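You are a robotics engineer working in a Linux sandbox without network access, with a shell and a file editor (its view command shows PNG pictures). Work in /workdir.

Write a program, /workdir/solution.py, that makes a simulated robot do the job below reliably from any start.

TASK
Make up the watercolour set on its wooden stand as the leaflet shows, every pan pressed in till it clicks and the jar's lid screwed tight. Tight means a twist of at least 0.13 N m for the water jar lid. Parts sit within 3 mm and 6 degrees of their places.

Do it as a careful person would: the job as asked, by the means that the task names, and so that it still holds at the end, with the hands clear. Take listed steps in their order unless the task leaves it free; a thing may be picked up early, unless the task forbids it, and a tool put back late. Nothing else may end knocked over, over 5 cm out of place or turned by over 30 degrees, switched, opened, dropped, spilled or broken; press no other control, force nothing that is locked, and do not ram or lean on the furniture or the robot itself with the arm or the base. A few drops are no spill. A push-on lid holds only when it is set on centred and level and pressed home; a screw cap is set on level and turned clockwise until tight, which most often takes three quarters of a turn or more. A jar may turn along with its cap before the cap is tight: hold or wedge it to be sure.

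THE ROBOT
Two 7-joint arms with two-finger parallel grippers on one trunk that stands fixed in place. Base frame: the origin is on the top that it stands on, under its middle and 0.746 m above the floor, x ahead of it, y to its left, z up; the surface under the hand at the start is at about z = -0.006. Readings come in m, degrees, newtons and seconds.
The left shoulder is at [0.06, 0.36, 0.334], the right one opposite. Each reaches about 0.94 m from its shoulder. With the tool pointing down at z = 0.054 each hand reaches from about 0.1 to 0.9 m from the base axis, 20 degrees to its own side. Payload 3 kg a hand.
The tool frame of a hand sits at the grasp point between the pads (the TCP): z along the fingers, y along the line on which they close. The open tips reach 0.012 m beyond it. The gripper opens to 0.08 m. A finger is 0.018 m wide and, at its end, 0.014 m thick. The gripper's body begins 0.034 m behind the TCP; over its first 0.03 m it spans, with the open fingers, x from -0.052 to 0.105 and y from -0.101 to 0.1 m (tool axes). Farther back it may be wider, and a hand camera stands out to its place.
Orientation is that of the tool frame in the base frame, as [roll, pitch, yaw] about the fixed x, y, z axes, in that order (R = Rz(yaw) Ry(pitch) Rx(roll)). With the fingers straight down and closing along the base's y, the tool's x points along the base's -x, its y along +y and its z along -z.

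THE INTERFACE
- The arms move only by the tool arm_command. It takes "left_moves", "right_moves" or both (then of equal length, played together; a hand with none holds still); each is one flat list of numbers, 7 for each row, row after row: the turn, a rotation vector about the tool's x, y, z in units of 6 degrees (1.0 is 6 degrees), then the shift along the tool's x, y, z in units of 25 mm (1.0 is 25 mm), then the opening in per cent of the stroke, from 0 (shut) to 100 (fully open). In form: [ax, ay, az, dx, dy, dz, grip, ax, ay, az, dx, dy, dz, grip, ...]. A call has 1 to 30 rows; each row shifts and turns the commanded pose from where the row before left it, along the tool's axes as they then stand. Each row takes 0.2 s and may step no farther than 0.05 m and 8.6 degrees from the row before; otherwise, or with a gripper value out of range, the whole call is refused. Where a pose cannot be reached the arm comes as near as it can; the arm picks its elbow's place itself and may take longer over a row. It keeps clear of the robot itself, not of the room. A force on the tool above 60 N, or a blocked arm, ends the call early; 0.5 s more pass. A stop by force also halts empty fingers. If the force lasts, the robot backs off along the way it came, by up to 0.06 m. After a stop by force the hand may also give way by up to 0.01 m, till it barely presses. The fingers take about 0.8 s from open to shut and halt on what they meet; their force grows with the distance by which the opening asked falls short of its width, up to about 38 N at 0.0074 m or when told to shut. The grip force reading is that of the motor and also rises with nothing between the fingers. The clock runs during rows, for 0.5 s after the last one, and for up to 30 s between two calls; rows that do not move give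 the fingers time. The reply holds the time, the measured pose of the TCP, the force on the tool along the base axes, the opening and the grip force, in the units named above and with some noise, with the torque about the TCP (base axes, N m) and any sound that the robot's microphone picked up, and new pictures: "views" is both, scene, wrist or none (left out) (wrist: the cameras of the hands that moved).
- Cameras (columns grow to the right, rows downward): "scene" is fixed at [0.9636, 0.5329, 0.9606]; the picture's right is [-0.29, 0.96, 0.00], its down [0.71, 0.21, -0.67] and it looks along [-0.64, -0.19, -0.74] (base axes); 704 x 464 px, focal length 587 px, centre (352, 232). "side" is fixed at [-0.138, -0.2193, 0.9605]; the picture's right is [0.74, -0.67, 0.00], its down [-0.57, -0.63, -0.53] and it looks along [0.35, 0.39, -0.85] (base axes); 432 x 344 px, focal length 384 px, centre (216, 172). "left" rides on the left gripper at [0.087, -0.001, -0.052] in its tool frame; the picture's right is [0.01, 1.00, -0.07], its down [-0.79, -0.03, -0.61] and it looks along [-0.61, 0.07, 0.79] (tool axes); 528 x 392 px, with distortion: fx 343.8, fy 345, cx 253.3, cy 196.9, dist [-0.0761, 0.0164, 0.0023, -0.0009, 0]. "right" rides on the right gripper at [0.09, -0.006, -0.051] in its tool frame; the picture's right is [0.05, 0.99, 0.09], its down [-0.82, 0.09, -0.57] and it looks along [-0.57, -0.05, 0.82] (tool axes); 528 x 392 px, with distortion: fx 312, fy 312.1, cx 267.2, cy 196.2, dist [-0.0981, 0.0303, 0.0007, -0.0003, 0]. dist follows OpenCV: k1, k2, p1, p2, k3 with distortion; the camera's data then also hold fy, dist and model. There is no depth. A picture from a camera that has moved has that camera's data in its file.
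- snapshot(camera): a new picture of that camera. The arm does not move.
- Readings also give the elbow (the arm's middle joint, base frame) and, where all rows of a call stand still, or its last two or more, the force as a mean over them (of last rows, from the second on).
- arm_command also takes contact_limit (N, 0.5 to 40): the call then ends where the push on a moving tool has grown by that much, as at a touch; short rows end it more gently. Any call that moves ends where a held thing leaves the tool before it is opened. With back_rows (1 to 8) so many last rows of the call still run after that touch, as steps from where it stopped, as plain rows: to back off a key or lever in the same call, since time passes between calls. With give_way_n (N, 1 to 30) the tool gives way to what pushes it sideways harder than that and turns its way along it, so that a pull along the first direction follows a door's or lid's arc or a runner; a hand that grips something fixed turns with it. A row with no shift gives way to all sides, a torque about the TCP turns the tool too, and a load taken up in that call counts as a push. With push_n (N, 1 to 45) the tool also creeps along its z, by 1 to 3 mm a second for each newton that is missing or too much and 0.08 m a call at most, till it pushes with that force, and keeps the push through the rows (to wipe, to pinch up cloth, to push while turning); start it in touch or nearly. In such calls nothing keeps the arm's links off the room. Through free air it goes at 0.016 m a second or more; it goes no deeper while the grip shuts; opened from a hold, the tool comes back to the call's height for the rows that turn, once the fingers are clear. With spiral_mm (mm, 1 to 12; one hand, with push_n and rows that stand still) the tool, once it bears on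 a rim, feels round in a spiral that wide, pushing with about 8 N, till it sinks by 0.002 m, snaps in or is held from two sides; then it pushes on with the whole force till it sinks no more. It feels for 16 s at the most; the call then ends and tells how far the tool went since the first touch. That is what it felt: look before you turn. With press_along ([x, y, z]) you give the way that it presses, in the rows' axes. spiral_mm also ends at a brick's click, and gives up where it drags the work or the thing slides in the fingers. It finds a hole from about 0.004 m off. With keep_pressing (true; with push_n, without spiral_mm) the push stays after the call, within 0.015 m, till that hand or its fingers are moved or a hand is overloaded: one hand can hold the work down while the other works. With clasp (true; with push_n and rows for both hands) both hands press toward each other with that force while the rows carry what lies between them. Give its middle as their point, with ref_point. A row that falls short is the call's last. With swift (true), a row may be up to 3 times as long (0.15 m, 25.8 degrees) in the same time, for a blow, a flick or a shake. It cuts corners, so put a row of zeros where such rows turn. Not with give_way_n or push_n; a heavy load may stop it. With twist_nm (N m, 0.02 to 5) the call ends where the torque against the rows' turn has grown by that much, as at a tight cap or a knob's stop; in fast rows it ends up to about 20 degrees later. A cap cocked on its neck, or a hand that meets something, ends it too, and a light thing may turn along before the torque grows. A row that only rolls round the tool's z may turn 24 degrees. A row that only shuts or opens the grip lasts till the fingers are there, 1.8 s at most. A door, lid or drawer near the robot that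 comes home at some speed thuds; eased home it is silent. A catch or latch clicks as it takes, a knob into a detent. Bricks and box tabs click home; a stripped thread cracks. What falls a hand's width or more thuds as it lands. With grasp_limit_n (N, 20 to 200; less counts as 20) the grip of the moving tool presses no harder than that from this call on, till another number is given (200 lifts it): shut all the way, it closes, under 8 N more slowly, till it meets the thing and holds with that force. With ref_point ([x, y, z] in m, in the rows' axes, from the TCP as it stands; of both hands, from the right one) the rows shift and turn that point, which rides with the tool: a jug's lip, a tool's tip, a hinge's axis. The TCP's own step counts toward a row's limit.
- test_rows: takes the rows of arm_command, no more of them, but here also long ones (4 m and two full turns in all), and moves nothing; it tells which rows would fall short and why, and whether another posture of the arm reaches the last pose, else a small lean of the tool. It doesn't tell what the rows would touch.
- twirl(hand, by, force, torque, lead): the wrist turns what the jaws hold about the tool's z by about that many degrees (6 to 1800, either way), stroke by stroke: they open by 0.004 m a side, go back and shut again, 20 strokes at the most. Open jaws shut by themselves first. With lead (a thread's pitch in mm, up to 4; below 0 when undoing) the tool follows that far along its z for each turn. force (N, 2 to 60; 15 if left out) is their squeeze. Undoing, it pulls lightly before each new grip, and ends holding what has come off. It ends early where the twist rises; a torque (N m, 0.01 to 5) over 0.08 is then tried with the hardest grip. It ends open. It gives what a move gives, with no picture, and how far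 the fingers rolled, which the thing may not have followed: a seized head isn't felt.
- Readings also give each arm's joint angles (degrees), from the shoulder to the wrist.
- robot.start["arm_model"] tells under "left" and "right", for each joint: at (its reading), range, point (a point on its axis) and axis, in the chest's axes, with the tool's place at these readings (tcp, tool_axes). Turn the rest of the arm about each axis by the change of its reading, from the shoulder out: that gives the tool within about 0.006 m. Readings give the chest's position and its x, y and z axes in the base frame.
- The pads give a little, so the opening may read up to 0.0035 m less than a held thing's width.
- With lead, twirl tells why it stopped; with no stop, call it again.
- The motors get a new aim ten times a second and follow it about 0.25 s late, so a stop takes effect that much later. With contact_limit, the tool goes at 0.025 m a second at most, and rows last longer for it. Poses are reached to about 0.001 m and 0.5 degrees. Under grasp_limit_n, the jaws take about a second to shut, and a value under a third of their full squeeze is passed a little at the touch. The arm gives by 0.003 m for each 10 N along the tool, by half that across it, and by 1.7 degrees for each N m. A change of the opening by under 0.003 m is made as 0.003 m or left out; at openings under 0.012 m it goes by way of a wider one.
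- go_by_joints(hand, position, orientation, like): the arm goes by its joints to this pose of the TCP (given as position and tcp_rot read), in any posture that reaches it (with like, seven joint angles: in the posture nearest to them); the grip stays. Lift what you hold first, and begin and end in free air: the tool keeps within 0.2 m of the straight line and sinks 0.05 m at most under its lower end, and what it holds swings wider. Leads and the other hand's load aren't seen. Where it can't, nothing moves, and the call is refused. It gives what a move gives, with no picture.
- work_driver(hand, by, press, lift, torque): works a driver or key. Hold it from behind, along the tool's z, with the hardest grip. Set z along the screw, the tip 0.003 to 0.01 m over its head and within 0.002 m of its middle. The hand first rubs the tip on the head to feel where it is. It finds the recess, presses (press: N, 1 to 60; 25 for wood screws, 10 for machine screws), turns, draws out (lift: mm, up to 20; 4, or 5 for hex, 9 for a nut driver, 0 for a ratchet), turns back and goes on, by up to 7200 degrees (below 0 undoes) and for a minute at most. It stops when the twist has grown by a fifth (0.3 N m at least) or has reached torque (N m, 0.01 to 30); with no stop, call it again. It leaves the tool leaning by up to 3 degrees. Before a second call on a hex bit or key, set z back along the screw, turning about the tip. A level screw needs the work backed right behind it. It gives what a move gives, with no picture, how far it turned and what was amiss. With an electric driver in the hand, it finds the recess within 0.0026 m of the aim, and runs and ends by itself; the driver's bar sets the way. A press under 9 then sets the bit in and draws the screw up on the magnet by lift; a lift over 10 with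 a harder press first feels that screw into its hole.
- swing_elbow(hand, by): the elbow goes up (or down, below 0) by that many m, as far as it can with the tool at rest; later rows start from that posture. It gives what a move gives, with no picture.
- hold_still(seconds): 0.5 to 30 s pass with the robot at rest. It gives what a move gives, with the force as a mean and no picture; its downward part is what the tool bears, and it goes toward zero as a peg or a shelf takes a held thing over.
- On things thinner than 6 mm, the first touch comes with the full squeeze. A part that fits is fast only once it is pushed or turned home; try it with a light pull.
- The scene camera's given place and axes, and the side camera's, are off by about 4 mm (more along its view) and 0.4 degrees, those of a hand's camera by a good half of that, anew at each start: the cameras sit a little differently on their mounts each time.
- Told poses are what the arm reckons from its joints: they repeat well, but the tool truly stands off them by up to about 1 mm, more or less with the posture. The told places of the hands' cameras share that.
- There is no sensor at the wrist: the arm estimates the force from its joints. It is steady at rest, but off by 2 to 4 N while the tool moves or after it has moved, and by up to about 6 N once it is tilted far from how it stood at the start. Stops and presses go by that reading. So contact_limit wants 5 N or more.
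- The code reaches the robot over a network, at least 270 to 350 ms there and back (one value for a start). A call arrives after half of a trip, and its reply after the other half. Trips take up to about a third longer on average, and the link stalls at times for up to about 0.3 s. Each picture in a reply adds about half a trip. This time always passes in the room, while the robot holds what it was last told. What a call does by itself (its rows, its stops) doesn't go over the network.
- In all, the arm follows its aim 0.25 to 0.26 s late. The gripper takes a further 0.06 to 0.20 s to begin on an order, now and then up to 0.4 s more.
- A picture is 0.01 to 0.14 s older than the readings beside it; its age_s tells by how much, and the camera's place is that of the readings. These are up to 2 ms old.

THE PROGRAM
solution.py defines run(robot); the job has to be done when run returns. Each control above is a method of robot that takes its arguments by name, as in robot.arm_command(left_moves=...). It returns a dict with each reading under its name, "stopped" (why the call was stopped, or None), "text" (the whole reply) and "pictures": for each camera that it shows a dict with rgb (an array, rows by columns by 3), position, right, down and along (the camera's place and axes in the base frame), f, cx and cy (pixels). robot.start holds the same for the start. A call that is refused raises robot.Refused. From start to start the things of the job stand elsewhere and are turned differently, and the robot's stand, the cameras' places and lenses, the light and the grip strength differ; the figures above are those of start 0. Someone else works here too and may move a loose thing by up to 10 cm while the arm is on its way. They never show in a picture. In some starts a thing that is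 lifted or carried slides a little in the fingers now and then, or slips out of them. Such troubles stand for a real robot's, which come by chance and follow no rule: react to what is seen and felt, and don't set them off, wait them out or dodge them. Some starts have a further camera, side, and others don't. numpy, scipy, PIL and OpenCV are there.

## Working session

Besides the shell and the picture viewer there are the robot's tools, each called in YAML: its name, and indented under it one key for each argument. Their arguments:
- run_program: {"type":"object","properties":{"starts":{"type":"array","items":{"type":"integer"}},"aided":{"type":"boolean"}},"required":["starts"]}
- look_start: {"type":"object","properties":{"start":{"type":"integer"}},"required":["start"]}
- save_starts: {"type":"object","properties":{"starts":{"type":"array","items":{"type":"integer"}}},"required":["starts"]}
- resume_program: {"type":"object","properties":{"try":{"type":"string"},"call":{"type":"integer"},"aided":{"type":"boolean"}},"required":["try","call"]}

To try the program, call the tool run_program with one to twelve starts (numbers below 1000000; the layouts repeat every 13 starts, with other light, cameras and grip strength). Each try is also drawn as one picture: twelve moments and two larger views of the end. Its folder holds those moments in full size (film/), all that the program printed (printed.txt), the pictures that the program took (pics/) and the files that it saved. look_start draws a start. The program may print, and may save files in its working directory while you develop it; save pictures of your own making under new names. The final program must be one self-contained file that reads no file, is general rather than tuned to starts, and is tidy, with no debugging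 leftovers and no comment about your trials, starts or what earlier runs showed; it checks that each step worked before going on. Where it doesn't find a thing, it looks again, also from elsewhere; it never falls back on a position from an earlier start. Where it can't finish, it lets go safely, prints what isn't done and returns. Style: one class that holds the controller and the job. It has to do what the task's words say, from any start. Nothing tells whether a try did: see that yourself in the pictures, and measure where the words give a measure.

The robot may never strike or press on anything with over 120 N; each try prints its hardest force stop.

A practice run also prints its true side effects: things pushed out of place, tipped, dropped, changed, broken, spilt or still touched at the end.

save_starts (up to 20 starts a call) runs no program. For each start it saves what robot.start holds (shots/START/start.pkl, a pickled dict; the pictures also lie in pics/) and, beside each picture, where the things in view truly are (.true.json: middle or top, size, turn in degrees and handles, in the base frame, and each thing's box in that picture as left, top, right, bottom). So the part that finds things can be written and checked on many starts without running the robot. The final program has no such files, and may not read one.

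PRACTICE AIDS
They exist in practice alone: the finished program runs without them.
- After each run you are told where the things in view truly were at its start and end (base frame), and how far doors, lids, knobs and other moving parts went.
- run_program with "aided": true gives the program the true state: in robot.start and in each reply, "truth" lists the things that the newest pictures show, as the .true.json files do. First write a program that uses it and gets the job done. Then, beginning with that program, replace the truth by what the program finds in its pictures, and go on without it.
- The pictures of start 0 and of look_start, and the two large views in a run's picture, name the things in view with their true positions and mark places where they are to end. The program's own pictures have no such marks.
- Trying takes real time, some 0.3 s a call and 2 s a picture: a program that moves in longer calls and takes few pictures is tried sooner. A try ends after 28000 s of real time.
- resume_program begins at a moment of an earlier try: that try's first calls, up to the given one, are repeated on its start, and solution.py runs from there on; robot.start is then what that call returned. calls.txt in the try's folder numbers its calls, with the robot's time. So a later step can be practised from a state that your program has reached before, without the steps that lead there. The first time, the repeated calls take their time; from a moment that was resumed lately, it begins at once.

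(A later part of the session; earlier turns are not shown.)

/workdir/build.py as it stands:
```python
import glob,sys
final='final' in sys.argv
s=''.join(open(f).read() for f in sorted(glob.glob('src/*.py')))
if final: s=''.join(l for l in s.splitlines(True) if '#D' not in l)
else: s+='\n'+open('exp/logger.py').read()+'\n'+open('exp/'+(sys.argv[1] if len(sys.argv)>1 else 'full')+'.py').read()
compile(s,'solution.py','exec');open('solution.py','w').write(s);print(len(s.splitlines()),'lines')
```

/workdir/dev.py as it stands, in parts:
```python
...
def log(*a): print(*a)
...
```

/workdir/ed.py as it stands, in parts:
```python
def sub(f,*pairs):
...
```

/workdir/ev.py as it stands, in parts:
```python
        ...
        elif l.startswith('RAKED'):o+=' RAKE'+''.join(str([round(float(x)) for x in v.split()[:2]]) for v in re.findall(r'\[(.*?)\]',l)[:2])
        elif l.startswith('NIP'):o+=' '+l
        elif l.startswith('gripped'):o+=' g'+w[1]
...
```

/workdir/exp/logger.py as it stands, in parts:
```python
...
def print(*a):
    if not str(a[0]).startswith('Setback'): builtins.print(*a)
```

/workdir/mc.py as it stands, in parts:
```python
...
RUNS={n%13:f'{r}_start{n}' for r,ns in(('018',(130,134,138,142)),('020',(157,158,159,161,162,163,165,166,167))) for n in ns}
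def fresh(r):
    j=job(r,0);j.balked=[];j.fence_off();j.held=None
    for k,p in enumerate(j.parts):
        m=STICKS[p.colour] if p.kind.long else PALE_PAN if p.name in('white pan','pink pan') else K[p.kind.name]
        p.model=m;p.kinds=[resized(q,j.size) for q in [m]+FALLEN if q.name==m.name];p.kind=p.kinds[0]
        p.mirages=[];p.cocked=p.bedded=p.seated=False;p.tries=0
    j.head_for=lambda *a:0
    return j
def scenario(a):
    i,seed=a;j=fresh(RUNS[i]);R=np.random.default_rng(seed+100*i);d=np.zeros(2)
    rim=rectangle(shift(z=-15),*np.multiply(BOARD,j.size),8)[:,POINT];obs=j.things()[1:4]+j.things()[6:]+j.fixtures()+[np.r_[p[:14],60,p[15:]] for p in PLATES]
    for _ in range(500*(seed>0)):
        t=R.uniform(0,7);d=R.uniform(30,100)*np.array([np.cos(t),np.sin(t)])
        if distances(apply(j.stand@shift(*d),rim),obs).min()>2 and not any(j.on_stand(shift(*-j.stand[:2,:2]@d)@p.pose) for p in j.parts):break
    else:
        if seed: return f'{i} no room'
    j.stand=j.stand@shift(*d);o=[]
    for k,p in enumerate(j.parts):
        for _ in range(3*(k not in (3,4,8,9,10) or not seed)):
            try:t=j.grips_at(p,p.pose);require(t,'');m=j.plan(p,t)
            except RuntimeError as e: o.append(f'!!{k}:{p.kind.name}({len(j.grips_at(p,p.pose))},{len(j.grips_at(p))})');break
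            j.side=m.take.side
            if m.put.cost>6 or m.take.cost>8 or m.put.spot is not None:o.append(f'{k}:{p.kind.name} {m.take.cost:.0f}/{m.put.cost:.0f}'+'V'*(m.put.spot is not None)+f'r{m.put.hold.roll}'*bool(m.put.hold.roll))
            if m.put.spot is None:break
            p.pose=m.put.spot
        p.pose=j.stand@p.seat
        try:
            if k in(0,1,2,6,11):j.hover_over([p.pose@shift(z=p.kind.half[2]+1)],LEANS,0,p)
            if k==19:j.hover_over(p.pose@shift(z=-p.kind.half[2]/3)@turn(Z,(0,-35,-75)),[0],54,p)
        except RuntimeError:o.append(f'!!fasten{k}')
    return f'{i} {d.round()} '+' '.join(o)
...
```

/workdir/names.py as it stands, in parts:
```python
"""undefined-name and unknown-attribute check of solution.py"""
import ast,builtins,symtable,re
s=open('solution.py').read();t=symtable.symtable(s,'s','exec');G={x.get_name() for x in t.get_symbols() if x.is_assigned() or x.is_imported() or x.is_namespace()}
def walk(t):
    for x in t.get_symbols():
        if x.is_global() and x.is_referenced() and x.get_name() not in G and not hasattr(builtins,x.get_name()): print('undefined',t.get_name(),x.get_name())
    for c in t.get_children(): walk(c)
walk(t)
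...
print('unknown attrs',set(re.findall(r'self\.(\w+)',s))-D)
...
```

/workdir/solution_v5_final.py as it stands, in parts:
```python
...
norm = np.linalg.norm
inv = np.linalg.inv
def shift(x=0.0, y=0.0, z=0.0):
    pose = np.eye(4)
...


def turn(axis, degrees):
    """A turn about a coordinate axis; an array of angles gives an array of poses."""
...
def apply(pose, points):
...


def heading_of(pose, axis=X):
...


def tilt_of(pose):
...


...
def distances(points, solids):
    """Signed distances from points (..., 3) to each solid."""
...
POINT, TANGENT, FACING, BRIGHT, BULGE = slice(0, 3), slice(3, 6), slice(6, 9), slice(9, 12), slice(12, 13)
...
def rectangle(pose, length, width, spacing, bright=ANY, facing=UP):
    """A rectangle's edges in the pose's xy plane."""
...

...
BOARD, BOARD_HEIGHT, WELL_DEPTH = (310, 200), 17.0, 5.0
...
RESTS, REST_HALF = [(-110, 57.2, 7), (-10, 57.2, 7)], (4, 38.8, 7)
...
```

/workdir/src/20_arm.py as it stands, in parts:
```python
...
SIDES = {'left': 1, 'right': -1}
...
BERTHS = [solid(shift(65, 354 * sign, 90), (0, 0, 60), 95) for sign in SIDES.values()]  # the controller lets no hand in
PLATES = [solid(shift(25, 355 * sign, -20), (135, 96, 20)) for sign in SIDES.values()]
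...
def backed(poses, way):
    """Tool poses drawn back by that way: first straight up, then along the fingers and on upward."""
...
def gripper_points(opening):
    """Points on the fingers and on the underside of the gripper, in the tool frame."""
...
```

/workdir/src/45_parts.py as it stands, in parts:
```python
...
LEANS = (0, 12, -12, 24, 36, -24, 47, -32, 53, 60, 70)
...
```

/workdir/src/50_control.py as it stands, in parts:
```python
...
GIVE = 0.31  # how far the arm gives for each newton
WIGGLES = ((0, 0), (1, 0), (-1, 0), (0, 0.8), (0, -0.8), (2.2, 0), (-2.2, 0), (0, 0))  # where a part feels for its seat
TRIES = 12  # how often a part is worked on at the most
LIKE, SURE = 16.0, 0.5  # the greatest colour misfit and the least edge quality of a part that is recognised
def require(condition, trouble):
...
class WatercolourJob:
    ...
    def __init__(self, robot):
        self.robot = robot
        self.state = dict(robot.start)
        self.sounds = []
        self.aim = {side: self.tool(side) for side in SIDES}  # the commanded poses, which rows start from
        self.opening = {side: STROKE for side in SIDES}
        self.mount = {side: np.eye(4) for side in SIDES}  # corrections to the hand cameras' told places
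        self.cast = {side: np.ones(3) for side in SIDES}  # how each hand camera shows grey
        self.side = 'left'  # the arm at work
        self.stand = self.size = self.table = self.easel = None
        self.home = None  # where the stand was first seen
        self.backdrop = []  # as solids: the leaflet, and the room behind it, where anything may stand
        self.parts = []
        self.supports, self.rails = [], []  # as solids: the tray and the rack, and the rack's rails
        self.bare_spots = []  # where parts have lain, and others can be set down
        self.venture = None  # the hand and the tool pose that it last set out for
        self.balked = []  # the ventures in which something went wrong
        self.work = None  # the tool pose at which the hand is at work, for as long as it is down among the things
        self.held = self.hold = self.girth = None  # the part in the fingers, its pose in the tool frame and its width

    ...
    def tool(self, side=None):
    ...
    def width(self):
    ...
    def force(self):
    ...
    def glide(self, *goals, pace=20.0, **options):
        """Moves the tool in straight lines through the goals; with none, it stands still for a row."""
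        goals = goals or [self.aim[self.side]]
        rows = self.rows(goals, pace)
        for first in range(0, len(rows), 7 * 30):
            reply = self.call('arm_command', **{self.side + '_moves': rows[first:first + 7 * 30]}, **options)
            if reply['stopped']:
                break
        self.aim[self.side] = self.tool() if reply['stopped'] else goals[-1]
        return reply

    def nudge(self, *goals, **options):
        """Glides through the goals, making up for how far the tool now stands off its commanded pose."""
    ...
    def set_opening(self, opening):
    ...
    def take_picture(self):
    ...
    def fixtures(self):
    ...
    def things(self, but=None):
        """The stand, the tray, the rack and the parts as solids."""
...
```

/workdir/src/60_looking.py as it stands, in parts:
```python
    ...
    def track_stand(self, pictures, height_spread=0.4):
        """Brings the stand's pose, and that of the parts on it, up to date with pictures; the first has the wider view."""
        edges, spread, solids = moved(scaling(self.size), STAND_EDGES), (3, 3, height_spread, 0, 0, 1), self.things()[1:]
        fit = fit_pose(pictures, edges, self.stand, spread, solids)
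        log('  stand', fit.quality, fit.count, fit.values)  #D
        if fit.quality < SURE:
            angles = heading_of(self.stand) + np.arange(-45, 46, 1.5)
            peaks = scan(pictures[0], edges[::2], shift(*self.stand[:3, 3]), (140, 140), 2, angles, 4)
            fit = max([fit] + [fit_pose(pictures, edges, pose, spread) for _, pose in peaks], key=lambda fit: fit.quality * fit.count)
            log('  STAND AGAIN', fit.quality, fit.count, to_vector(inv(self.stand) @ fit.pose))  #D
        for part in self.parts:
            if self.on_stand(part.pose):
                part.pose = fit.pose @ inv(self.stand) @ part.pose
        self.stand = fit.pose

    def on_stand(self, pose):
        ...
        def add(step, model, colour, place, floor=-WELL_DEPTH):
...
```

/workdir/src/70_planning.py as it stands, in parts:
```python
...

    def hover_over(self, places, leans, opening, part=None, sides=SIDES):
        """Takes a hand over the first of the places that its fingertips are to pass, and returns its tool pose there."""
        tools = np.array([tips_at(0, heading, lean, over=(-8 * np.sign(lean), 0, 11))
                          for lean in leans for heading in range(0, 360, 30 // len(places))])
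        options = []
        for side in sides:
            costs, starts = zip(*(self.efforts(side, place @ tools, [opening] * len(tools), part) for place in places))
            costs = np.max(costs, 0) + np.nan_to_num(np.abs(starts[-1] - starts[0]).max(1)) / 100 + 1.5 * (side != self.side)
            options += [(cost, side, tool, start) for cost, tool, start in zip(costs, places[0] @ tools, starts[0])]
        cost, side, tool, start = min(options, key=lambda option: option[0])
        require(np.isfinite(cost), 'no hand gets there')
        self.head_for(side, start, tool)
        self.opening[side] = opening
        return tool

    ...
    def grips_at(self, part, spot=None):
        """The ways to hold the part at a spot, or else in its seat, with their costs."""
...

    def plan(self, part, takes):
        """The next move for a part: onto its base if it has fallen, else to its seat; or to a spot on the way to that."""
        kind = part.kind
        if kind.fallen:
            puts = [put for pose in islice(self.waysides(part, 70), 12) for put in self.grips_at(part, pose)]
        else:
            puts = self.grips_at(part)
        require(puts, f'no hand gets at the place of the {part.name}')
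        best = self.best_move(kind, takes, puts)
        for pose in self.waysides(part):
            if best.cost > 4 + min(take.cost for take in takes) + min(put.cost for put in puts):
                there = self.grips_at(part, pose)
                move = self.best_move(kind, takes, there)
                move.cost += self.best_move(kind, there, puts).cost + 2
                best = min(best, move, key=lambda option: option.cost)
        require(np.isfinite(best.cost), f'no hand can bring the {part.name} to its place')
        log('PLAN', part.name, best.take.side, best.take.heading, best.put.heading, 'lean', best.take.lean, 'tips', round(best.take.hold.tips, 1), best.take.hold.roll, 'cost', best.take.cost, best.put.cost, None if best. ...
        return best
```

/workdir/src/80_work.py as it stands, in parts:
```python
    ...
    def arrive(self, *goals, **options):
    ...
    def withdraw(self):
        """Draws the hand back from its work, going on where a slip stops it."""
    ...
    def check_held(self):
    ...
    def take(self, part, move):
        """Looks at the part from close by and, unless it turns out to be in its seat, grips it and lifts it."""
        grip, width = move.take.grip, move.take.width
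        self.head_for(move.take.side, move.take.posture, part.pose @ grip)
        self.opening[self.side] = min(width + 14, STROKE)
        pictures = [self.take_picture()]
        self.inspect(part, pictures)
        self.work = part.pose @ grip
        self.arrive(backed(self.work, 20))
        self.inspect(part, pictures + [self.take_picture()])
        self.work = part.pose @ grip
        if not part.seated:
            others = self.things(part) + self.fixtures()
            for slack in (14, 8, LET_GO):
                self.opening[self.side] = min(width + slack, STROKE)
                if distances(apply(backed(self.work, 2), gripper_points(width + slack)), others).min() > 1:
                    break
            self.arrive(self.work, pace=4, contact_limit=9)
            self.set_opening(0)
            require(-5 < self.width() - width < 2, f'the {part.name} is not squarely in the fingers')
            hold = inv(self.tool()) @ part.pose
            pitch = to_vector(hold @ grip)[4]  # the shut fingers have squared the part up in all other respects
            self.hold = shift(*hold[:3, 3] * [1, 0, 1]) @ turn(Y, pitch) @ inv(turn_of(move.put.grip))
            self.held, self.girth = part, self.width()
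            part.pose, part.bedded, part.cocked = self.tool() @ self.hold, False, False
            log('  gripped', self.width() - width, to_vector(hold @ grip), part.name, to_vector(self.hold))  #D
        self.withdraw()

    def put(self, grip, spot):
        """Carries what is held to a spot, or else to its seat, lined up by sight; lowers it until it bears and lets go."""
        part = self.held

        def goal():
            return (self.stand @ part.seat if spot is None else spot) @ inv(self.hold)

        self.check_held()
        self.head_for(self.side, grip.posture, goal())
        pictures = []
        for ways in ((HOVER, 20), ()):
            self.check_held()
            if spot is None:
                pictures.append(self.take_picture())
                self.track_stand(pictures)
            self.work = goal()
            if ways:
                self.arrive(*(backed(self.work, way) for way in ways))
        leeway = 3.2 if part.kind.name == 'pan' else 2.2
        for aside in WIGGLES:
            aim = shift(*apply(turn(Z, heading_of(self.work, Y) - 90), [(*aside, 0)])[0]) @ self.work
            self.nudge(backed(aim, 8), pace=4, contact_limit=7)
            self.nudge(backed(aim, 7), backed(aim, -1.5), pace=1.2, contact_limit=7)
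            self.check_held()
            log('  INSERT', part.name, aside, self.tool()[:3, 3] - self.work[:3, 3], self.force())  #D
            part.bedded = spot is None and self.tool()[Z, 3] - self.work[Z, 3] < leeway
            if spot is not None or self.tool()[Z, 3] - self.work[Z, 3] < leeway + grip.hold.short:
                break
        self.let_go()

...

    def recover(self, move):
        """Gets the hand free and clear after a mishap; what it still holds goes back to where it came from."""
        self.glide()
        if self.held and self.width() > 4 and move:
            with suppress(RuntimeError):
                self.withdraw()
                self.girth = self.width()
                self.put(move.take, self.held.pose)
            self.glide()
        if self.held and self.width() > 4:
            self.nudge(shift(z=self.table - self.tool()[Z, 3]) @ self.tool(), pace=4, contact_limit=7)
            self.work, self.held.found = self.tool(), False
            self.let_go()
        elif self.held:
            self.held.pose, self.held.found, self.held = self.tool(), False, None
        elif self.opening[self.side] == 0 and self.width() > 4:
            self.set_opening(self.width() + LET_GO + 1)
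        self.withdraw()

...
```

```bash
cd /workdir && cat src/40_models.py | head -50; cat dev.py; grep -c "out of reach" runs/0{18,20,22,23,24,25,27,31,34}*/log.txt | grep -v ':0'; grep calib runs/034_start20*/log.txt | cut -c1-90
```

```text
# ---------------------------------------------------------------- the set, at its nominal size

# The stand's frame lies in the middle of its top face: x toward the dishes' end, y toward the brush rests.
BOARD, BOARD_HEIGHT, WELL_DEPTH = (310, 200), 17.0, 5.0
PAN_WELLS = [[(-132 + 26.5 * i, y) for i in range(6)] for y in (-12, -68)]  # in the order of the leaflet's steps
PAN_ORDER = [1, 5, 0, 2, 3, 4, *range(6, 12)]  # the two by the rests are held by their long sides, so they go in first
ERASER_WELL, DISH_WELLS, JAR_WELL = (50, -40), [(116, -67), (116, -5)], (116, 63)
NOTCHES, NOTCH_FLOOR = [(-60, 82.5), (-60, 57), (-60, 31.5)], 8.0
RESTS, REST_HALF = [(-110, 57.2, 7), (-10, 57.2, 7)], (4, 38.8, 7)
STAND_EDGES = np.vstack(
    [rectangle(shift(*well), 21.8, 32.8, 8, OUTWARD) for row in PAN_WELLS for well in row]
    + [circle(shift(*well), 24.6, 24, OUTWARD) for well in DISH_WELLS]
    + [rectangle(shift(*ERASER_WELL), 23.2, 53.2, 7, OUTWARD), rectangle(shift(*JAR_WELL), 43.1, 43.1, 7, OUTWARD),
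       rectangle(np.eye(4), *BOARD, 9)])
TRAY_FLOOR, RACK_FLOOR = 7.0, 15.0
CLICK_DEPTH = 1.7  # how far a pan sinks as it clicks
LID_FLOOR, LID_TRAVEL, LID_PITCH = 36.2, 5.5, 3.0  # where the lid meets the thread, and how it goes down from there
TABLE_TINT = (0.97, 1.0, 1.03)

# The easel's frame lies on the table under the middle of the leaflet's lower edge.
EASEL_DEPTH = 230.0
SHEET_SIZE, SHEET = (411, 294), shift(z=6) @ turn(X, 60) @ shift(y=147)
PLAN = SHEET @ shift(123.3, -84.8) @ scaling(134 / BOARD[X])  # the stand's frame in the drawing "from above"
PLAN_EDGES = rectangle(np.eye(4), *BOARD, 15, OUTWARD)
EASEL_EDGES = np.vstack([rectangle(SHEET, *SHEET_SIZE, 15), moved(PLAN, PLAN_EDGES)])


def spots(xs, ys, z):
    return np.array([(x, y, z) for x in xs for y in ys], float)


def find_stand(pictures):
    """The stand's pose and its size against the nominal one, or None."""
    guesses = []
    for picture in pictures:
        eye = picture.eye
        plane = shift(*(eye[:3, 3] + eye[:3, Z] * (BOARD_HEIGHT - 5 - eye[Z, 3]) / eye[Z, Z]))
        for size in (0.95, 1.0, 1.05, 1.1):
            outline = moved(scaling(size), STAND_EDGES[1::4])
            guesses += [(score, pose, size, picture)
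                        for score, pose in scan(picture, outline, plane, (330, 330), 4, range(0, 360, 3), 1)]
    for _, pose, size, picture in sorted(guesses, key=lambda guess: -guess[0])[:6]:
        for shown, spread, reaches in (([picture], [6, 6, 0.1, 0, 0, 2, 0.03], (6, 4, 2)),
                                       (pictures, [6, 6, 8, 0, 0, 2, 0.03], (5, 4, 3))):
            fit = fit_edges(shown, lambda v, p: moved(inv(p.eye) @ pose @ to_pose(v) @ scaling(size + v[6]), STAND_EDGES),
                            spread, reaches)
            pose, size = pose @ to_pose(fit.values), size + fit.values[6]
            if len(shown) == 1 and fit.quality < 0.65:
                break
        else:
import glob,pickle,json
exec(''.join(open(f).read() for f in sorted(glob.glob('/workdir/src/*.py'))))
def replies(run):
    out=[]
    with open(f'/workdir/runs/{run}/shots.pkl','rb') as f:
        while True:
            try: r=pickle.load(f)
            except EOFError: return out
            out+=r if isinstance(r,list) else [r]
def toolpose(r,side):
    P=shift(*np.multiply(r[side+'_position'],1000));P[:3,:3]=Rotation.from_euler('xyz',r[side+'_tcp_rot'],degrees=True).as_matrix();return P
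def load(run,mount={}):
    out=[]
    for r in replies(run):
        for side,d in r['pictures'].items():
            if side in SIDES:
                p=make_picture(d,side,toolpose(r,side),r[side+'_gripper_width']*1000,mount.get(side,np.eye(4)));p.n=r.get('n');p.truth=r.get('truth');out.append(p)
    return out
def truth(i):
    T={}
    for j in(i%13,i%13+13):
      for f in glob.glob(f'/workdir/shots/{j}/pics/*.true.json'):
        for t in json.load(open(f))['things']:
            T[(t['name'],tuple(np.round(t['centre'],2)) if 'dish' in t['name'] else 0)]=t
    return list(T.values())
def draw(p,edges,size=300,pad=12,solids=(),reach=2):
    v=match_edges(p,moved(inv(p.eye),edges),reach,solids); q=v.pixels[v.shown]
    if not len(q): return np.zeros((size,size,3),np.uint8)
    c=(q.min(0)+q.max(0))/2;k=size/((q.max(0)-q.min(0)).max()+2*pad)
    im=cv2.warpAffine((255*(p.rgb[...,::-1]/255)**.75*(.6+.4*p.free[...,None])).astype(np.uint8),np.c_[np.eye(2)*k,size/2-k*c],(size,size),flags=2)
    for a,b,w in zip(q,v.found[v.shown],v.weights[v.shown]):
        cv2.circle(im,tuple(np.round((a-c)*k+size/2).astype(int)),1,(0,255,0) if w>.5 and norm(a-b)<1 else (0,0,255),-1)
    return im
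def sheet(ims,cols,out='/workdir/v/a.png'):
    H=max(i.shape[0] for i in ims);W=max(i.shape[1] for i in ims)
    M=np.zeros((H*-(-len(ims)//cols),W*cols,3),np.uint8)
    for k,i in enumerate(ims): M[k//cols*H:k//cols*H+i.shape[0],k%cols*W:k%cols*W+i.shape[1]]=i
    cv2.imwrite(out,M)
np.set_printoptions(precision=2,suppress=True,linewidth=200)
def log(*a): print(*a)
def job(run,k=-1):
    """offline job object from a dumped state"""
    S=[]
    with open(f'/workdir/runs/{run}/state.pkl','rb') as f:
        while True:
            try:S.append(pickle.load(f))
            except EOFError:break
    j=WatercolourJob.__new__(WatercolourJob);j.__dict__.update(S[k]);return j
def pic_before(r,P,key,which=0):
    n=open(f'/workdir/runs/{r}/log.txt').readlines()
    k=[i for i,l in enumerate(n) if key in l][which];k=int([l for l in n[:k] if l.startswith('  #') and 'wrist' in l][-1].split()[0][1:]);return [p for p in P if p.n==k][0]
import re
def states(run):
    S=[]
    with open(f'/workdir/runs/{run}/state.pkl','rb') as f:
        while True:
            try:S.append(pickle.load(f))
            except EOFError:return S
def events(run,key):
    """for each log line matching key: job state before it, the line, and the pictures taken so far"""
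    S=states(run);P={p.n:p for p in load(run,S[-1]['mount'])};pics=[]
    for l in open(f'/workdir/runs/{run}/log.txt'):
        if l.startswith('  #') and 'wrist' in l and int(l.split()[0][1:]) in P: pics.append(P[int(l.split()[0][1:])])
        if re.search(key,l):
            j=WatercolourJob.__new__(WatercolourJob);j.__dict__.update(pickle.loads(pickle.dumps([s for s in S if s['n']<pics[-1].n][-1])))
            yield j,l,pics[:]
runs/018_start142/log.txt:1
runs/020_start162/log.txt:17
runs/034_start201/log.txt:14
runs/034_start201/log.txt:calib 1. [264.21 199.57  11.64] -83.55 1.0486 0.2 [ 1.97  1.5   
runs/034_start201/log.txt:calib 1. [265.05 199.82  11.52] -83.58 1.0493 0.07 [ 1.97  1.5  
runs/034_start201/log.txt:calib 1. [265.08 199.77  11.44] -83.62 1.0493 0.08 [ 1.97  1.5  
runs/034_start201/log.txt:calib 1. [264.81 199.95  10.83] -83.49 1.0499 0.09 [ 2.01  1.47 
runs/034_start201/log.txt:calib 1. [264.79 200.01  11.5 ] -83.46 1.0499 0.1 [ 2.06  1.48  
runs/034_start203/log.txt:calib 1. [251.28 215.16  11.19] -134.89 0.9713 0.25 [-0.22  4.71
runs/034_start203/log.txt:calib 1. [252.47 216.08   7.08] -134.48 0.9727 0.25 [-0.22  4.71
runs/034_start203/log.txt:calib 1. [252.58 216.16   7.39] -134.38 0.9727 0.26 [-0.22  4.71
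runs/034_start203/log.txt:calib 1. [252.65 216.35  10.55] -134.93 0.9742 0.13 [ 0.92  4.44
runs/034_start203/log.txt:calib 1. [252.66 216.36  10.55] -134.94 0.9742 0.12 [ 0.94  4.45
```

```bash
cd /workdir && cat > t47.py <<'E'
from dev import *
import re,glob
rows=[]
for f in sorted(glob.glob('runs/0[1-3]*/log.txt')):
    for l in open(f):
        m=re.match(r'\s+#(\d+) \S+ (arm_c|go_by) (l|r) \[(.*?)\] \[(.*?)\] F \[.*?\] w (\S+)',l)
        if not m: continue
        p=np.array(m[4].split(),float);a=np.array(m[5].split(),float)
        s=1 if m[3]=='l' else -1
        if norm(p[:2]-[60,360*s])>230 or p[2]>130: continue
        T=shift(*p);T[:3,:3]=Rotation.from_euler('xyz',a,degrees=True).as_matrix()
        g=gripper_points(float(m[6]));P=apply(T,g);d=distances(P,BERTHS).min(1);cam=g[:,0]>70
        rows.append((f[5:-8],int(m[1]),m[3],p.round(),a,'BODY' if "robot's body" in l else '',round(d[cam].min()),round(d[~cam].min()),P[cam][d[cam].argmin()].round()))
seen=set()
for r in sorted(rows,key=lambda r:min(r[6],r[7])):
    k=(r[0],tuple((r[3]/12).round()),r[5])
    if k in seen or (min(r[6],r[7])>3 and not r[5]): continue
    seen.add(k);print(*r)
E
OMP_NUM_THREADS=1 python t47.py | head -60
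```

```text
018_start142 433 r [ 172. -284.   18.] [-180.  -47. -146.]  -9 25 [ 138. -307.  123.]
014_start12 107 r [ 172. -284.   17.] [-180.  -47. -144.]  -8 25 [ 138. -308.  123.]
014_start12 105 r [ 172. -283.   38.] [-180.  -47. -145.]  -7 22 [ 138. -307.  143.]
014_start9 109 r [  76. -236.   34.] [180. -53. -98.]  -6 12 [  72. -265.  143.]
018_start142 431 r [ 172. -283.   39.] [-180.  -47. -146.]  -6 22 [ 148. -321.  144.]
018_start142 452 r [ 186. -378.   17.] [-180.  -53. -171.]  -6 14 [ 154. -365.  126.]
020_start165 413 r [  75. -236.   13.] [180. -53. -95.]  -6 22 [  73. -265.  122.]
014_start9 111 r [  75. -235.   13.] [-180.  -53.  -97.]  -5 21 [  71. -265.  122.]
020_start162 122 l [238. 328.  49.] [-180.  -47.   96.]  57 -5 [216. 367. 154.]
020_start162 124 l [239. 328.  45.] [-180.  -47.   96.] BODY 57 -5 [217. 367. 151.]
020_start162 125 l [239. 328.  37.] [-180.  -47.   96.]  57 -5 [216. 367. 142.]
020_start162 127 l [239. 329.  29.] [-180.  -47.   96.]  57 -5 [217. 367. 134.]
020_start162 129 l [238. 329.  31.] [-180.  -47.   96.] BODY 57 -5 [216. 367. 136.]
020_start162 218 l [180. 424.  26.] [ 180.  -47. -171.]  -5 18 [143. 400. 132.]
020_start162 265 l [185. 332.  36.] [ 180.  -53. -144.]  -5 6 [150. 329. 145.]
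020_start165 411 r [  74. -235.   34.] [180. -53. -94.]  -5 14 [  72. -265.  143.]
031_start188 170 l [180. 424.  26.] [ 180.  -47. -171.]  -5 17 [143. 399. 132.]
034_start201 263 l [180. 424.  27.] [ 180.  -47. -171.]  -5 17 [142. 400. 132.]
034_start201 408 l [190. 302.  38.] [-180.  -47. -174.]  -5 16 [147. 316. 143.]
025_start162 601 r [ 259. -365.  111.] [-179.   12. -153.]  -4 35 [ 134. -407.  146.]
018_start142 450 r [ 186. -379.   38.] [-180.  -53. -171.]  -3 6 [ 154. -366.  147.]
019_start144 349 r [ 208. -341.   37.] [-180.  -47.  128.]  14 -2 [ 168. -319.  142.]
020_start162 259 l [181. 328.  51.] [-180.  -47.  126.] BODY -2 4 [155. 333. 142.]
020_start162 260 l [181. 328.  50.] [-180.  -47.  126.]  -2 4 [155. 333. 142.]
014_start12 144 r [ 189. -376.   40.] [ 180.  -53. -162.] BODY -1 2 [ 155. -369.  149.]
019_start148 467 r [ 176. -274.   34.] [-180.  -47.  178.]  -1 9 [ 135. -291.  139.]
020_start162 278 l [185. 287.  57.] [-180.  -47.   96.] BODY 14 -1 [162. 326. 163.]
020_start162 279 l [185. 287.  57.] [-180.  -47.   96.]  14 -1 [163. 326. 163.]
019_start144 351 r [ 208. -341.   14.] [180. -47. 129.]  13 0 [ 168. -320.  120.]
019_start148 468 r [ 177. -273.   26.] [-180.  -47.  178.]  0 11 [ 135. -290.  131.]
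019_start148 470 r [ 176. -274.   45.] [-180.  -47.  178.]  0 8 [ 135. -290.  150.]
020_start165 393 r [ 196. -394.   36.] [-180.  -47.  157.]  0 27 [ 151. -394.  141.]
020_start165 395 r [ 196. -395.   14.] [-180.  -47.  157.]  0 33 [ 151. -395.  119.]
014_start9 88 r [ 196. -394.   34.] [180. -47. 166.]  1 30 [ 157. -384.  140.]
014_start9 90 r [ 196. -394.   14.] [-180.  -47.  166.]  1 34 [ 157. -384.  120.]
020_start162 252 l [182. 330.  50.] [-180.  -47. -174.]  1 7 [161. 345. 142.]
019_start153 429 r [  39. -217.   47.] [180. -47. -98.]  2 23 [  52. -260.  152.]
020_start162 243 l [183. 303.  54.] [-172.  -49. -174.]  6 2 [162. 325. 144.]
020_start162 251 l [182. 330.  50.] [-180.  -47. -174.] BODY 2 7 [161. 345. 142.]
025_start157 80 l [ 66. 564. 113.] [-180.   32.  -21.]  85 2 [147. 514. 111.]
031_start188 168 l [178. 424.  47.] [-180.  -47. -171.]  2 15 [141. 399. 152.]
014_start9 130 r [ 119. -475.   25.] [-180.  -53.   84.]  3 9 [ 104. -444.  134.]
020_start165 431 r [ 120. -475.   26.] [-180.  -53.   83.]  3 8 [ 106. -443.  136.]
020_start166 481 r [  39. -216.   47.] [-180.  -47.  -99.]  3 22 [  50. -260.  153.]
025_start157 35 l [ 91. 564. 111.] [180. -36.  15.]  127 3 [131. 557. 197.]
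025_start157 45 l [246. 437. 115.] [180. -53. -62.]  104 3 [235. 420. 208.]
025_start162 23 l [263. 374. 109.] [180.  32. -89.]  101 3 [247. 281. 107.]
025_start162 31 l [156. 174. 110.] [-180.   12. -162.]  95 3 [ 67. 164. 140.]
034_start201 261 l [179. 423.  47.] [-180.  -47. -171.]  3 15 [141. 399. 153.]
034_start201 300 l [184. 330.  50.] [ 180.  -47. -174.] BODY 3 8 [162. 346. 141.]
034_start201 301 l [184. 330.  50.] [ 180.  -47. -174.]  3 8 [162. 346. 141.]
020_start162 225 l [186. 329.  49.] [-180.  -47. -174.] BODY 5 8 [164. 345. 141.]
034_start201 270 l [186. 330.  50.] [-180.  -47. -174.] BODY 5 9 [165. 346. 141.]
034_start201 296 l [184. 329.  50.] [180. -47. 156.] BODY 5 9 [159. 320. 141.]
034_start201 327 l [192. 333.  68.] [-180.  -47. -160.] BODY 12 14 [167. 343. 159.]
020_start162 247 l [197. 342.  76.] [ 180.  -53. -144.] BODY 26 17 [179. 350. 168.]
034_start201 311 l [197. 309.  85.] [-180.  -47.  130.] BODY 32 24 [171. 312. 176.]
```

```bash
cd /workdir && cat ed.py && cp -r src src_v6 && cat > /tmp/e1.py <<'E'
from ed import sub
sub('50', """TRIES = 12  #""", """CRAMPED, HOPELESS = 5.0, 20.0  # costs of a grip from which the stand is slid to make room, and a part is raked free
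LEEWAY = 32.0  # how far the stand may be slid from its place
TRIES = 12  #""",
"""        self.home = None  # where the stand was first seen
""", """        self.home, self.slid = None, np.zeros(3)  # where the stand was first seen, and how far the robot has slid it
""",
"""        self.aim[self.side] = self.tool() if reply['stopped'] else goals[-1]
""", """        short = norm((self.tool() - goals[-1])[:3, 3]) > 3 + 2 * GIVE * norm(self.force())
        self.aim[self.side] = self.tool() if reply['stopped'] or short else goals[-1]
""")
sub('60', """        for part in self.parts:
            if self.on_stand(part.pose):
                part.pose = fit.pose @ inv(self.stand) @ part.pose
        self.stand = fit.pose
""", """        self.note_stand(fit.pose)

    def note_stand(self, pose):
        \"\"\"Takes this for the stand's pose; the parts on it go along.\"\"\"
        for part in self.parts:
            if self.on_stand(part.pose):
                part.pose = pose @ inv(self.stand) @ part.pose
        self.stand = pose
""", """Brings the stand's pose, and that of the parts on it, up to date""", """Brings the stand's pose up to date""")
sub('70', """    def hover_over(self, places, leans, opening, part=None, sides=SIDES):""",
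"""    def hover_over(self, places, leans, opening, part=None, sides=SIDES, headings=None):""",
"""for heading in range(0, 360, 30 // len(places))])""", """for heading in headings or range(0, 360, 30 // len(places))])""",
"""    def plan(self, part, takes):""", """    def way_to_room(self, part):
        \"\"\"The clear slide of the stand that best makes room for a hand at a part's seat; nil unless that is cramped.\"\"\"
        def cost(way):
            self.note_stand(shift(*way) @ stand)
            least = min((put.cost for put in self.grips_at(part)), default=np.inf)
            self.note_stand(stand)
            return least + way.any() + norm(way) / 80

        stand, ways, others = self.stand, [np.zeros(3)], self.things()[1:] + self.fixtures() + PLATES
        if cost(ways[0]) < CRAMPED:
            return ways[0]
        rim = apply(stand, rectangle(shift(z=-14), *np.multiply(BOARD, self.size), 6)[:, POINT])
        room = np.minimum(distances(rim, others).min(0) - 2, 3)
        ends = turn(Z, heading_of(stand) + np.arange(0, 360, 30))[:, :3, X]
        for way in np.vstack([LEEWAY * ends, LEEWAY / 2 * ends, ways]) - self.slid:
            ways += [way] * all(distances(rim + np.linspace(0, way, 6)[:, None], others).min((0, 1)) > room)
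        return min(ways, key=cost)

    def plan(self, part, takes):""")
sub('80', """            self.nudge(backed(aim, 7), backed(aim, -1.5), pace=1.2, contact_limit=7)
            self.check_held()
""", """            bears = self.nudge(backed(aim, 7), backed(aim, -1.5), pace=1.2, contact_limit=7)['stopped']
            self.check_held()
""", """            part.bedded = spot is None and self.tool()[Z, 3] - self.work[Z, 3] < leeway
            if spot is not None or self.tool()[Z, 3] - self.work[Z, 3] < leeway + grip.hold.short:
""", """            rise = self.tool()[Z, 3] - self.work[Z, 3] - (3.2 if part.kind.name == 'pan' else 2.2)
            require(bears or rise < grip.hold.short + 2, 'the hand does not get there')
            part.bedded = spot is None and rise < 0
            if spot is not None or rise < grip.hold.short:
""", """        leeway = 3.2 if part.kind.name == 'pan' else 2.2
""", "",
"""    def recover(self, move):""", """    def make_room(self, part):
        \"\"\"Slides the stand a little by its middle rest, if a hand can hardly get at a part's seat.\"\"\"
        way, rest = self.way_to_room(part), shift(*np.multiply(REST_GRIP, self.size))
        if not way.any():
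            return
        place = self.stand @ rest
        grip = inv(self.stand) @ self.hover_over([place, shift(*way + (0, 0, 15)) @ place], LEANS[:5], 24, headings=(90, 270))
        self.track_stand([self.take_picture()])
        require(norm((self.stand @ rest - place)[:3, 3]) < 10, 'the stand has been moved')
        self.work = self.stand @ grip
        self.arrive(backed(self.work, 20))
        self.arrive(self.work, pace=4, contact_limit=9)
        self.set_opening(0)
        require(3 < self.width() < 11, 'the rest is not in the fingers')
        start = self.tool()
        self.nudge(shift(*way) @ start, pace=4, contact_limit=18)
        self.work = self.tool()
        log('SLID', part.name, way, (self.work - start)[:3, 3], self.force(), self.width())  #D
        way = (self.work - start)[:3, 3] * [1, 1, 0]
        self.slid += way
        self.note_stand(shift(*way) @ self.stand)
        self.set_opening(24)
        self.withdraw()
        self.track_stand([self.take_picture()])

    def recover(self, move):""",
"""            if not part.seated:
                takes = self.grips_at(part, part.pose)
""", """            if part.tries % 3 == 1:
                self.make_room(part)
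            if not part.seated:
                takes = [take for take in self.grips_at(part, part.pose) if take.cost < HOPELESS or part.tries % 2]
""")
sub('40', """RESTS, REST_HALF = [(-110, 57.2, 7), (-10, 57.2, 7)], (4, 38.8, 7)""", """RESTS, REST_HALF, REST_GRIP = [(-110, 57.2, 7), (-10, 57.2, 7)], (4, 38.8, 7), (-10, 44, 3)""")
E
PYTHONPATH=. python /tmp/e1.py && python - <<'E'
import re
s=open('/workdir/mc.py').read()
s=s.replace("j.balked=[];","j.balked=[];j.slid=np.zeros(3);")
s=s.replace("""        for _ in range(3*(k not in""","""        t0=time.process_time();w=j.way_to_room(p)
        if w.any():
            pl=j.stand@shift(*np.multiply(REST_GRIP,j.size))
            try:
                T=j.hover_over([pl,shift(*w+(0,0,15))@pl],LEANS[:5],24,headings=(90,270));j.slid+=w;j.note_stand(shift(*w)@j.stand)
                o.append(f'{k}:SLIDE{(j.stand[:3,:3].T@j.slid)[:2].round()}l{180-tilt_of(T):.0f} {time.process_time()-t0:.0f}s')
            except RuntimeError:o.append(f'!!noslide{k}')
        for _ in range(3*(k not in""")
open('/workdir/mc.py','w').write(s)
s=open('/workdir/ev.py').read()
s=s.replace("elif l.startswith('NIP')","elif l.startswith(('NIP','SLID'))")
open('/workdir/ev.py','w').write(s)
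E
OMP_NUM_THREADS=1 timeout 560 python mc.py 0 1 2>&1 | tail -30
```

```text
def sub(f,*pairs):
    import glob
    f=glob.glob(f'/workdir/src/{f}*')[0];s=open(f).read()
    for a,b in zip(pairs[::2],pairs[1::2]):
        if isinstance(a,tuple):
            i=s.index(a[0]);k=s.index(a[1],i) if a[1] else len(s);s=s[:i]+b+s[k:]
        else:
            assert s.count(a)==1,(s.count(a),a);s=s.replace(a,b)
    open(f,'w').write(s)
0 [0. 0.] 7:pan 1/7 8:pan 1/1V
4 [0. 0.] 
8 [0. 0.] 15:jar 9/6 16:SLIDE[  0. -32.]l12 2s
12 [0. 0.] 5:pan 3/2V 15:jar 2/1V
1 [0. 0.] 
2 [0. 0.] 5:pan 3/1V 10:pan 1/1V 11:pan 1/1V
3 [0. 0.] 
5 [0. 0.] 
6 [0. 0.] 0:pan 6/8 2:SLIDE[16. 28.]l24 2s 2:pan 6/6 6:pan 11/8
7 [0. 0.] 
9 [0. 0.] 5:pan 1/1V
10 [0. 0.] 
11 [0. 0.] 5:pan 2/1V 11:pan 2/1V
```

```bash
cd /workdir && sed -i "s/^def fresh(r):/RUNS.update({13:'034_start201',14:'034_start203',15:'034_start195'})\ndef fresh(r):/" mc.py && OMP_NUM_THREADS=1 timeout 570 python mc.py 0 4 13 14 15 2>&1 | tail -30
```

```text
13 [0. 0.] 0:pan 6/8 2:SLIDE[16. 28.]l24 2s 2:pan 5/7 6:pan 11/8
13 [ 8. 31.] 0:pan 6/7 2:pan 5/6 6:SLIDE[32. -0.]l12 1s 6:pan 11/8
13 [22. 35.] 0:pan 6/7 2:pan 2/4V 6:SLIDE[32. -0.]l12 2s 6:pan 11/7
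13 [40. 29.] 0:pan 6/7 2:pan 2/3V 6:pan 11/8
14 [0. 0.] 9:SLIDE[ 0. 32.]l36 2s 10:pan 1/6 11:pan 1/10
14 [ 5. 87.] 15:jar 9/5 16:SLIDE[ -0. -32.]l0 3s
14 [29.  8.] 8:SLIDE[ 0. 32.]l36 3s 11:pan 1/1V
14 [-0. 60.] 11:pan 1/0V 15:jar 8/5
15 [0. 0.] 7:pan 1/6 8:pan 1/1V
15 [19. 44.] 
15 [17. 46.] 
15 [47.  9.] 
```

```bash
cd /workdir && cat > /tmp/e2.py <<'E'
from ed import sub
sub('80', """            part.seated = part.fast = True
""", """            part.pose, part.seated, part.fast = self.stand @ part.seat, True, True
""")
E
PYTHONPATH=. python /tmp/e2.py && python build.py full && python names.py
```

```text
1831 lines
unknown attrs set()
unused ['__getattr__', '_SHOTS', 'resumed']
```

run_program:
  starts: [201,203,214,138]

```text
start 201: the program ran to its end; ended at 1743 s after 799 calls; force stops 0; side effects: none; picture: runs/035_start201/film.png
truly, at the start (base frame, m): wooden paint stand middle [0.265, 0.2, 0.01], turned -84.0 degrees; mixing dish middle [0.181, -0.022, 0.003], turned -16.0 degrees; mixing dish middle [0.1, -0.091, 0.003], turned 11.0 degrees; square water jar middle [0.182, -0.118, 0.017], turned -52.0 degrees; block eraser middle [0.306, -0.056, 0.002], turned 25.0 degrees; red round brush middle [0.469, -0.077, 0.014], turned -92.0 degrees; blue wash brush middle [0.385, -0.073, 0.014], turned -92.0 degrees; yellow sketching pencil middle [0.427, -0.073, 0.014], turned -92.0 degrees; white paint pan middle [0.238, 0.433, 0.009], turned -81.0 degrees; yellow paint pan middle [0.166, 0.475, 0.009], turned -81.0 degrees; orange paint pan middle [0.293, 0.495, 0.009], turned -81.0 degrees; red paint pan middle [0.221, 0.537, 0.009], turned -81.0 degrees; pink paint pan middle [0.15, 0.579, 0.009], turned -81.0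 degrees; green paint pan middle [0.213, 0.588, 0.009], turned -81.0 degrees; blue paint pan middle [0.174, 0.423, 0.009], turned -81.0 degrees; grey paint pan middle [0.23, 0.485, 0.009], turned -81.0 degrees
truly, at the end (base frame, m): wooden paint stand middle [0.299, 0.185, 0.01], turned -84.0 degrees; mixing dish middle [0.243, 0.057, 0.015], turned 9.0 degrees; mixing dish middle [0.306, 0.063, 0.015], turned 36.0 degrees; square water jar middle [0.378, 0.072, 0.03], turned -175.0 degrees; block eraser middle [0.263, 0.128, 0.014], turned -83.0 degrees; red round brush middle [0.325, 0.248, 0.024], turned -84.0 degrees; blue wash brush middle [0.352, 0.252, 0.024], turned -84.0 degrees; yellow sketching pencil middle [0.379, 0.254, 0.024], turned -84.0 degrees; white paint pan middle [0.271, 0.321, 0.014], turned 96.0 degrees; yellow paint pan middle [0.274, 0.294, 0.014], turned 96.0 degrees; orange paint pan middle [0.277, 0.266, 0.014], turned -84.0 degrees; red paint pan middle [0.28, 0.239, 0.014], turned -84.0 degrees; pink paint pan middle [0.283, 0.211, 0.014], turned 97.0 degrees; green paint pan middle [0.286, 0.183, 0.014], turned -83.0 degrees; blue paint pan middle [0.213, 0.315, 0.014], turned -83.0 degrees; grey paint pan middle [0.216, 0.287, 0.014], turned 96.0 degrees
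The watercolour set is made up.

start 203: the program ran to its end; ended at 1401 s after 666 calls; force stops 0; side effects: none; picture: runs/035_start203/film.png
truly, at the start (base frame, m): wooden paint stand middle [0.253, 0.217, 0.006], turned -135.0 degrees; mixing dish middle [0.016, 0.137, 0.0], turned -16.0 degrees; mixing dish middle [0.075, 0.065, 0.0], turned -68.0 degrees; square water jar middle [-0.089, 0.03, 0.013], turned -162.0 degrees; block eraser middle [0.145, -0.003, -0.001], turned -53.0 degrees; red round brush middle [0.188, -0.195, 0.01], turned -167.0 degrees; blue wash brush middle [0.17, -0.119, 0.01], turned -167.0 degrees; yellow sketching pencil middle [0.181, -0.157, 0.01], turned -167.0 degrees; white paint pan middle [0.359, 0.45, 0.005], turned -147.0 degrees; yellow paint pan middle [0.367, 0.528, 0.005], turned -147.0 degrees; teal paint pan middle [0.393, 0.399, 0.005], turned -147.0 degrees; red paint pan middle [0.442, 0.505, 0.005], turned -147.0 degrees; pink paint pan middle [0.45, 0.583, 0.005], turned -147.0 degrees; purple paint pan middle [0.518, 0.481, 0.005], turned -147.0 degrees; blue paint pan middle [0.325, 0.501, 0.005], turned -147.0 degrees; green paint pan middle [0.484, 0.532, 0.005], turned -147.0 degrees
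truly, at the end (base frame, m): wooden paint stand middle [0.276, 0.192, 0.006], turned -136.0 degrees; mixing dish middle [0.192, 0.118, 0.011], turned 28.0 degrees; mixing dish middle [0.149, 0.161, 0.011], turned -62.0 degrees; square water jar middle [0.237, 0.069, 0.025], turned -48.0 degrees; block eraser middle [0.214, 0.186, 0.01], turned -136.0 degrees; red round brush middle [0.338, 0.208, 0.02], turned -136.0 degrees; blue wash brush middle [0.353, 0.189, 0.02], turned -136.0 degrees; yellow sketching pencil middle [0.374, 0.173, 0.02], turned -136.0 degrees; white paint pan middle [0.361, 0.289, 0.01], turned -136.0 degrees; yellow paint pan middle [0.342, 0.271, 0.01], turned -136.0 degrees; teal paint pan middle [0.324, 0.253, 0.01], turned -136.0 degrees; red paint pan middle [0.305, 0.235, 0.01], turned -136.0 degrees; pink paint pan middle [0.286, 0.217, 0.01], turned -137.0 degrees; purple paint pan middle [0.268, 0.2, 0.01], turned -137.0 degrees; blue paint pan middle [0.323, 0.328, 0.01], turned -136.0 degrees; green paint pan middle [0.305, 0.31, 0.01], turned -137.0 degrees
The watercolour set is made up.

start 214: the program ran to its end; ended at 1492 s after 732 calls; force stops 0; side effects: none; picture: runs/035_start214/film.png
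truly, at the start (base frame, m): wooden paint stand middle [0.265, 0.2, 0.01], turned -84.0 degrees; mixing dish middle [0.181, -0.022, 0.003], turned -16.0 degrees; mixing dish middle [0.1, -0.091, 0.003], turned 11.0 degrees; square water jar middle [0.182, -0.118, 0.017], turned -52.0 degrees; block eraser middle [0.306, -0.056, 0.002], turned 25.0 degrees; red round brush middle [0.469, -0.077, 0.014], turned -92.0 degrees; blue wash brush middle [0.385, -0.073, 0.014], turned -92.0 degrees; yellow sketching pencil middle [0.427, -0.073, 0.014], turned -92.0 degrees; white paint pan middle [0.238, 0.433, 0.009], turned -81.0 degrees; yellow paint pan middle [0.166, 0.475, 0.009], turned -81.0 degrees; orange paint pan middle [0.293, 0.495, 0.009], turned -81.0 degrees; red paint pan middle [0.221, 0.537, 0.009], turned -81.0 degrees; pink paint pan middle [0.15, 0.579, 0.009], turned -81.0 degrees; green paint pan middle [0.213, 0.588, 0.009], turned -81.0 degrees; blue paint pan middle [0.174, 0.423, 0.009], turned -81.0 degrees; grey paint pan middle [0.23, 0.485, 0.009], turned -81.0 degrees
truly, at the end (base frame, m): wooden paint stand middle [0.296, 0.187, 0.01], turned -85.0 degrees; mixing dish middle [0.238, 0.059, 0.015], turned -5.0 degrees; mixing dish middle [0.302, 0.065, 0.015], turned 41.0 degrees; square water jar middle [0.373, 0.073, 0.03], turned -175.0 degrees; block eraser middle [0.259, 0.131, 0.014], turned 96.0 degrees; red round brush middle [0.323, 0.25, 0.024], turned -84.0 degrees; blue wash brush middle [0.351, 0.252, 0.024], turned -85.0 degrees; yellow sketching pencil middle [0.376, 0.255, 0.024], turned -85.0 degrees; white paint pan middle [0.27, 0.324, 0.014], turned 95.0 degrees; yellow paint pan middle [0.273, 0.296, 0.014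], turned 95.0 degrees; orange paint pan middle [0.276, 0.268, 0.014], turned -85.0 degrees; red paint pan middle [0.278, 0.241, 0.014], turned 95.0 degrees; pink paint pan middle [0.281, 0.213, 0.014], turned 96.0 degrees; green paint pan middle [0.284, 0.185, 0.014], turned -85.0 degrees; blue paint pan middle [0.212, 0.318, 0.014], turned -85.0 degrees; grey paint pan middle [0.215, 0.291, 0.014], turned 95.0 degrees
The watercolour set is made up.

start 138: the program ran to its end; ended at 1398 s after 664 calls; force stops 0; side effects: none; picture: runs/035_start138/film.png
truly, at the start (base frame, m): wooden paint stand middle [0.253, 0.217, 0.006], turned -135.0 degrees; mixing dish middle [0.016, 0.137, 0.0], turned -16.0 degrees; mixing dish middle [0.075, 0.065, 0.0], turned -68.0 degrees; square water jar middle [-0.089, 0.03, 0.013], turned -162.0 degrees; block eraser middle [0.145, -0.003, -0.001], turned -53.0 degrees; red round brush middle [0.188, -0.195, 0.01], turned -167.0 degrees; blue wash brush middle [0.17, -0.119, 0.01], turned -167.0 degrees; yellow sketching pencil middle [0.181, -0.157, 0.01], turned -167.0 degrees; white paint pan middle [0.359, 0.45, 0.005], turned -147.0 degrees; yellow paint pan middle [0.367, 0.528, 0.005], turned -147.0 degrees; teal paint pan middle [0.393, 0.399, 0.005], turned -147.0 degrees; red paint pan middle [0.442, 0.505, 0.005], turned -147.0 degrees; pink paint pan middle [0.45, 0.583, 0.005], turned -147.0 degrees; purple paint pan middle [0.518, 0.481, 0.005], turned -147.0 degrees; blue paint pan middle [0.325, 0.501, 0.005], turned -147.0 degrees; green paint pan middle [0.484, 0.532, 0.005], turned -147.0 degrees
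truly, at the end (base frame, m): wooden paint stand middle [0.274, 0.196, 0.006], turned -135.0 degrees; mixing dish middle [0.148, 0.162, 0.011], turned -64.0 degrees; mixing dish middle [0.191, 0.12, 0.011], turned -63.0 degrees; square water jar middle [0.238, 0.073, 0.025], turned 134.0 degrees; block eraser middle [0.212, 0.189, 0.01], turned -135.0 degrees; red round brush middle [0.333, 0.213, 0.02], turned -135.0 degrees; blue wash brush middle [0.352, 0.196, 0.02], turned -135.0 degrees; yellow sketching pencil middle [0.37, 0.179, 0.02], turned -135.0 degrees; white paint pan middle [0.356, 0.295, 0.01], turned -135.0 degrees; yellow paint pan middle [0.338, 0.277, 0.01], turned -135.0 degrees; teal paint pan middle [0.32, 0.259, 0.01], turned -135.0 degrees; red paint pan middle [0.302, 0.241, 0.01], turned -135.0 degrees; pink paint pan middle [0.283, 0.222, 0.01], turned -135.0 degrees; purple paint pan middle [0.265, 0.204, 0.01], turned -135.0 degrees; blue paint pan middle [0.317, 0.334, 0.01], turned -135.0 degrees; green paint pan middle [0.299, 0.315, 0.01], turned -135.0 degrees
The watercolour set is made up.
```

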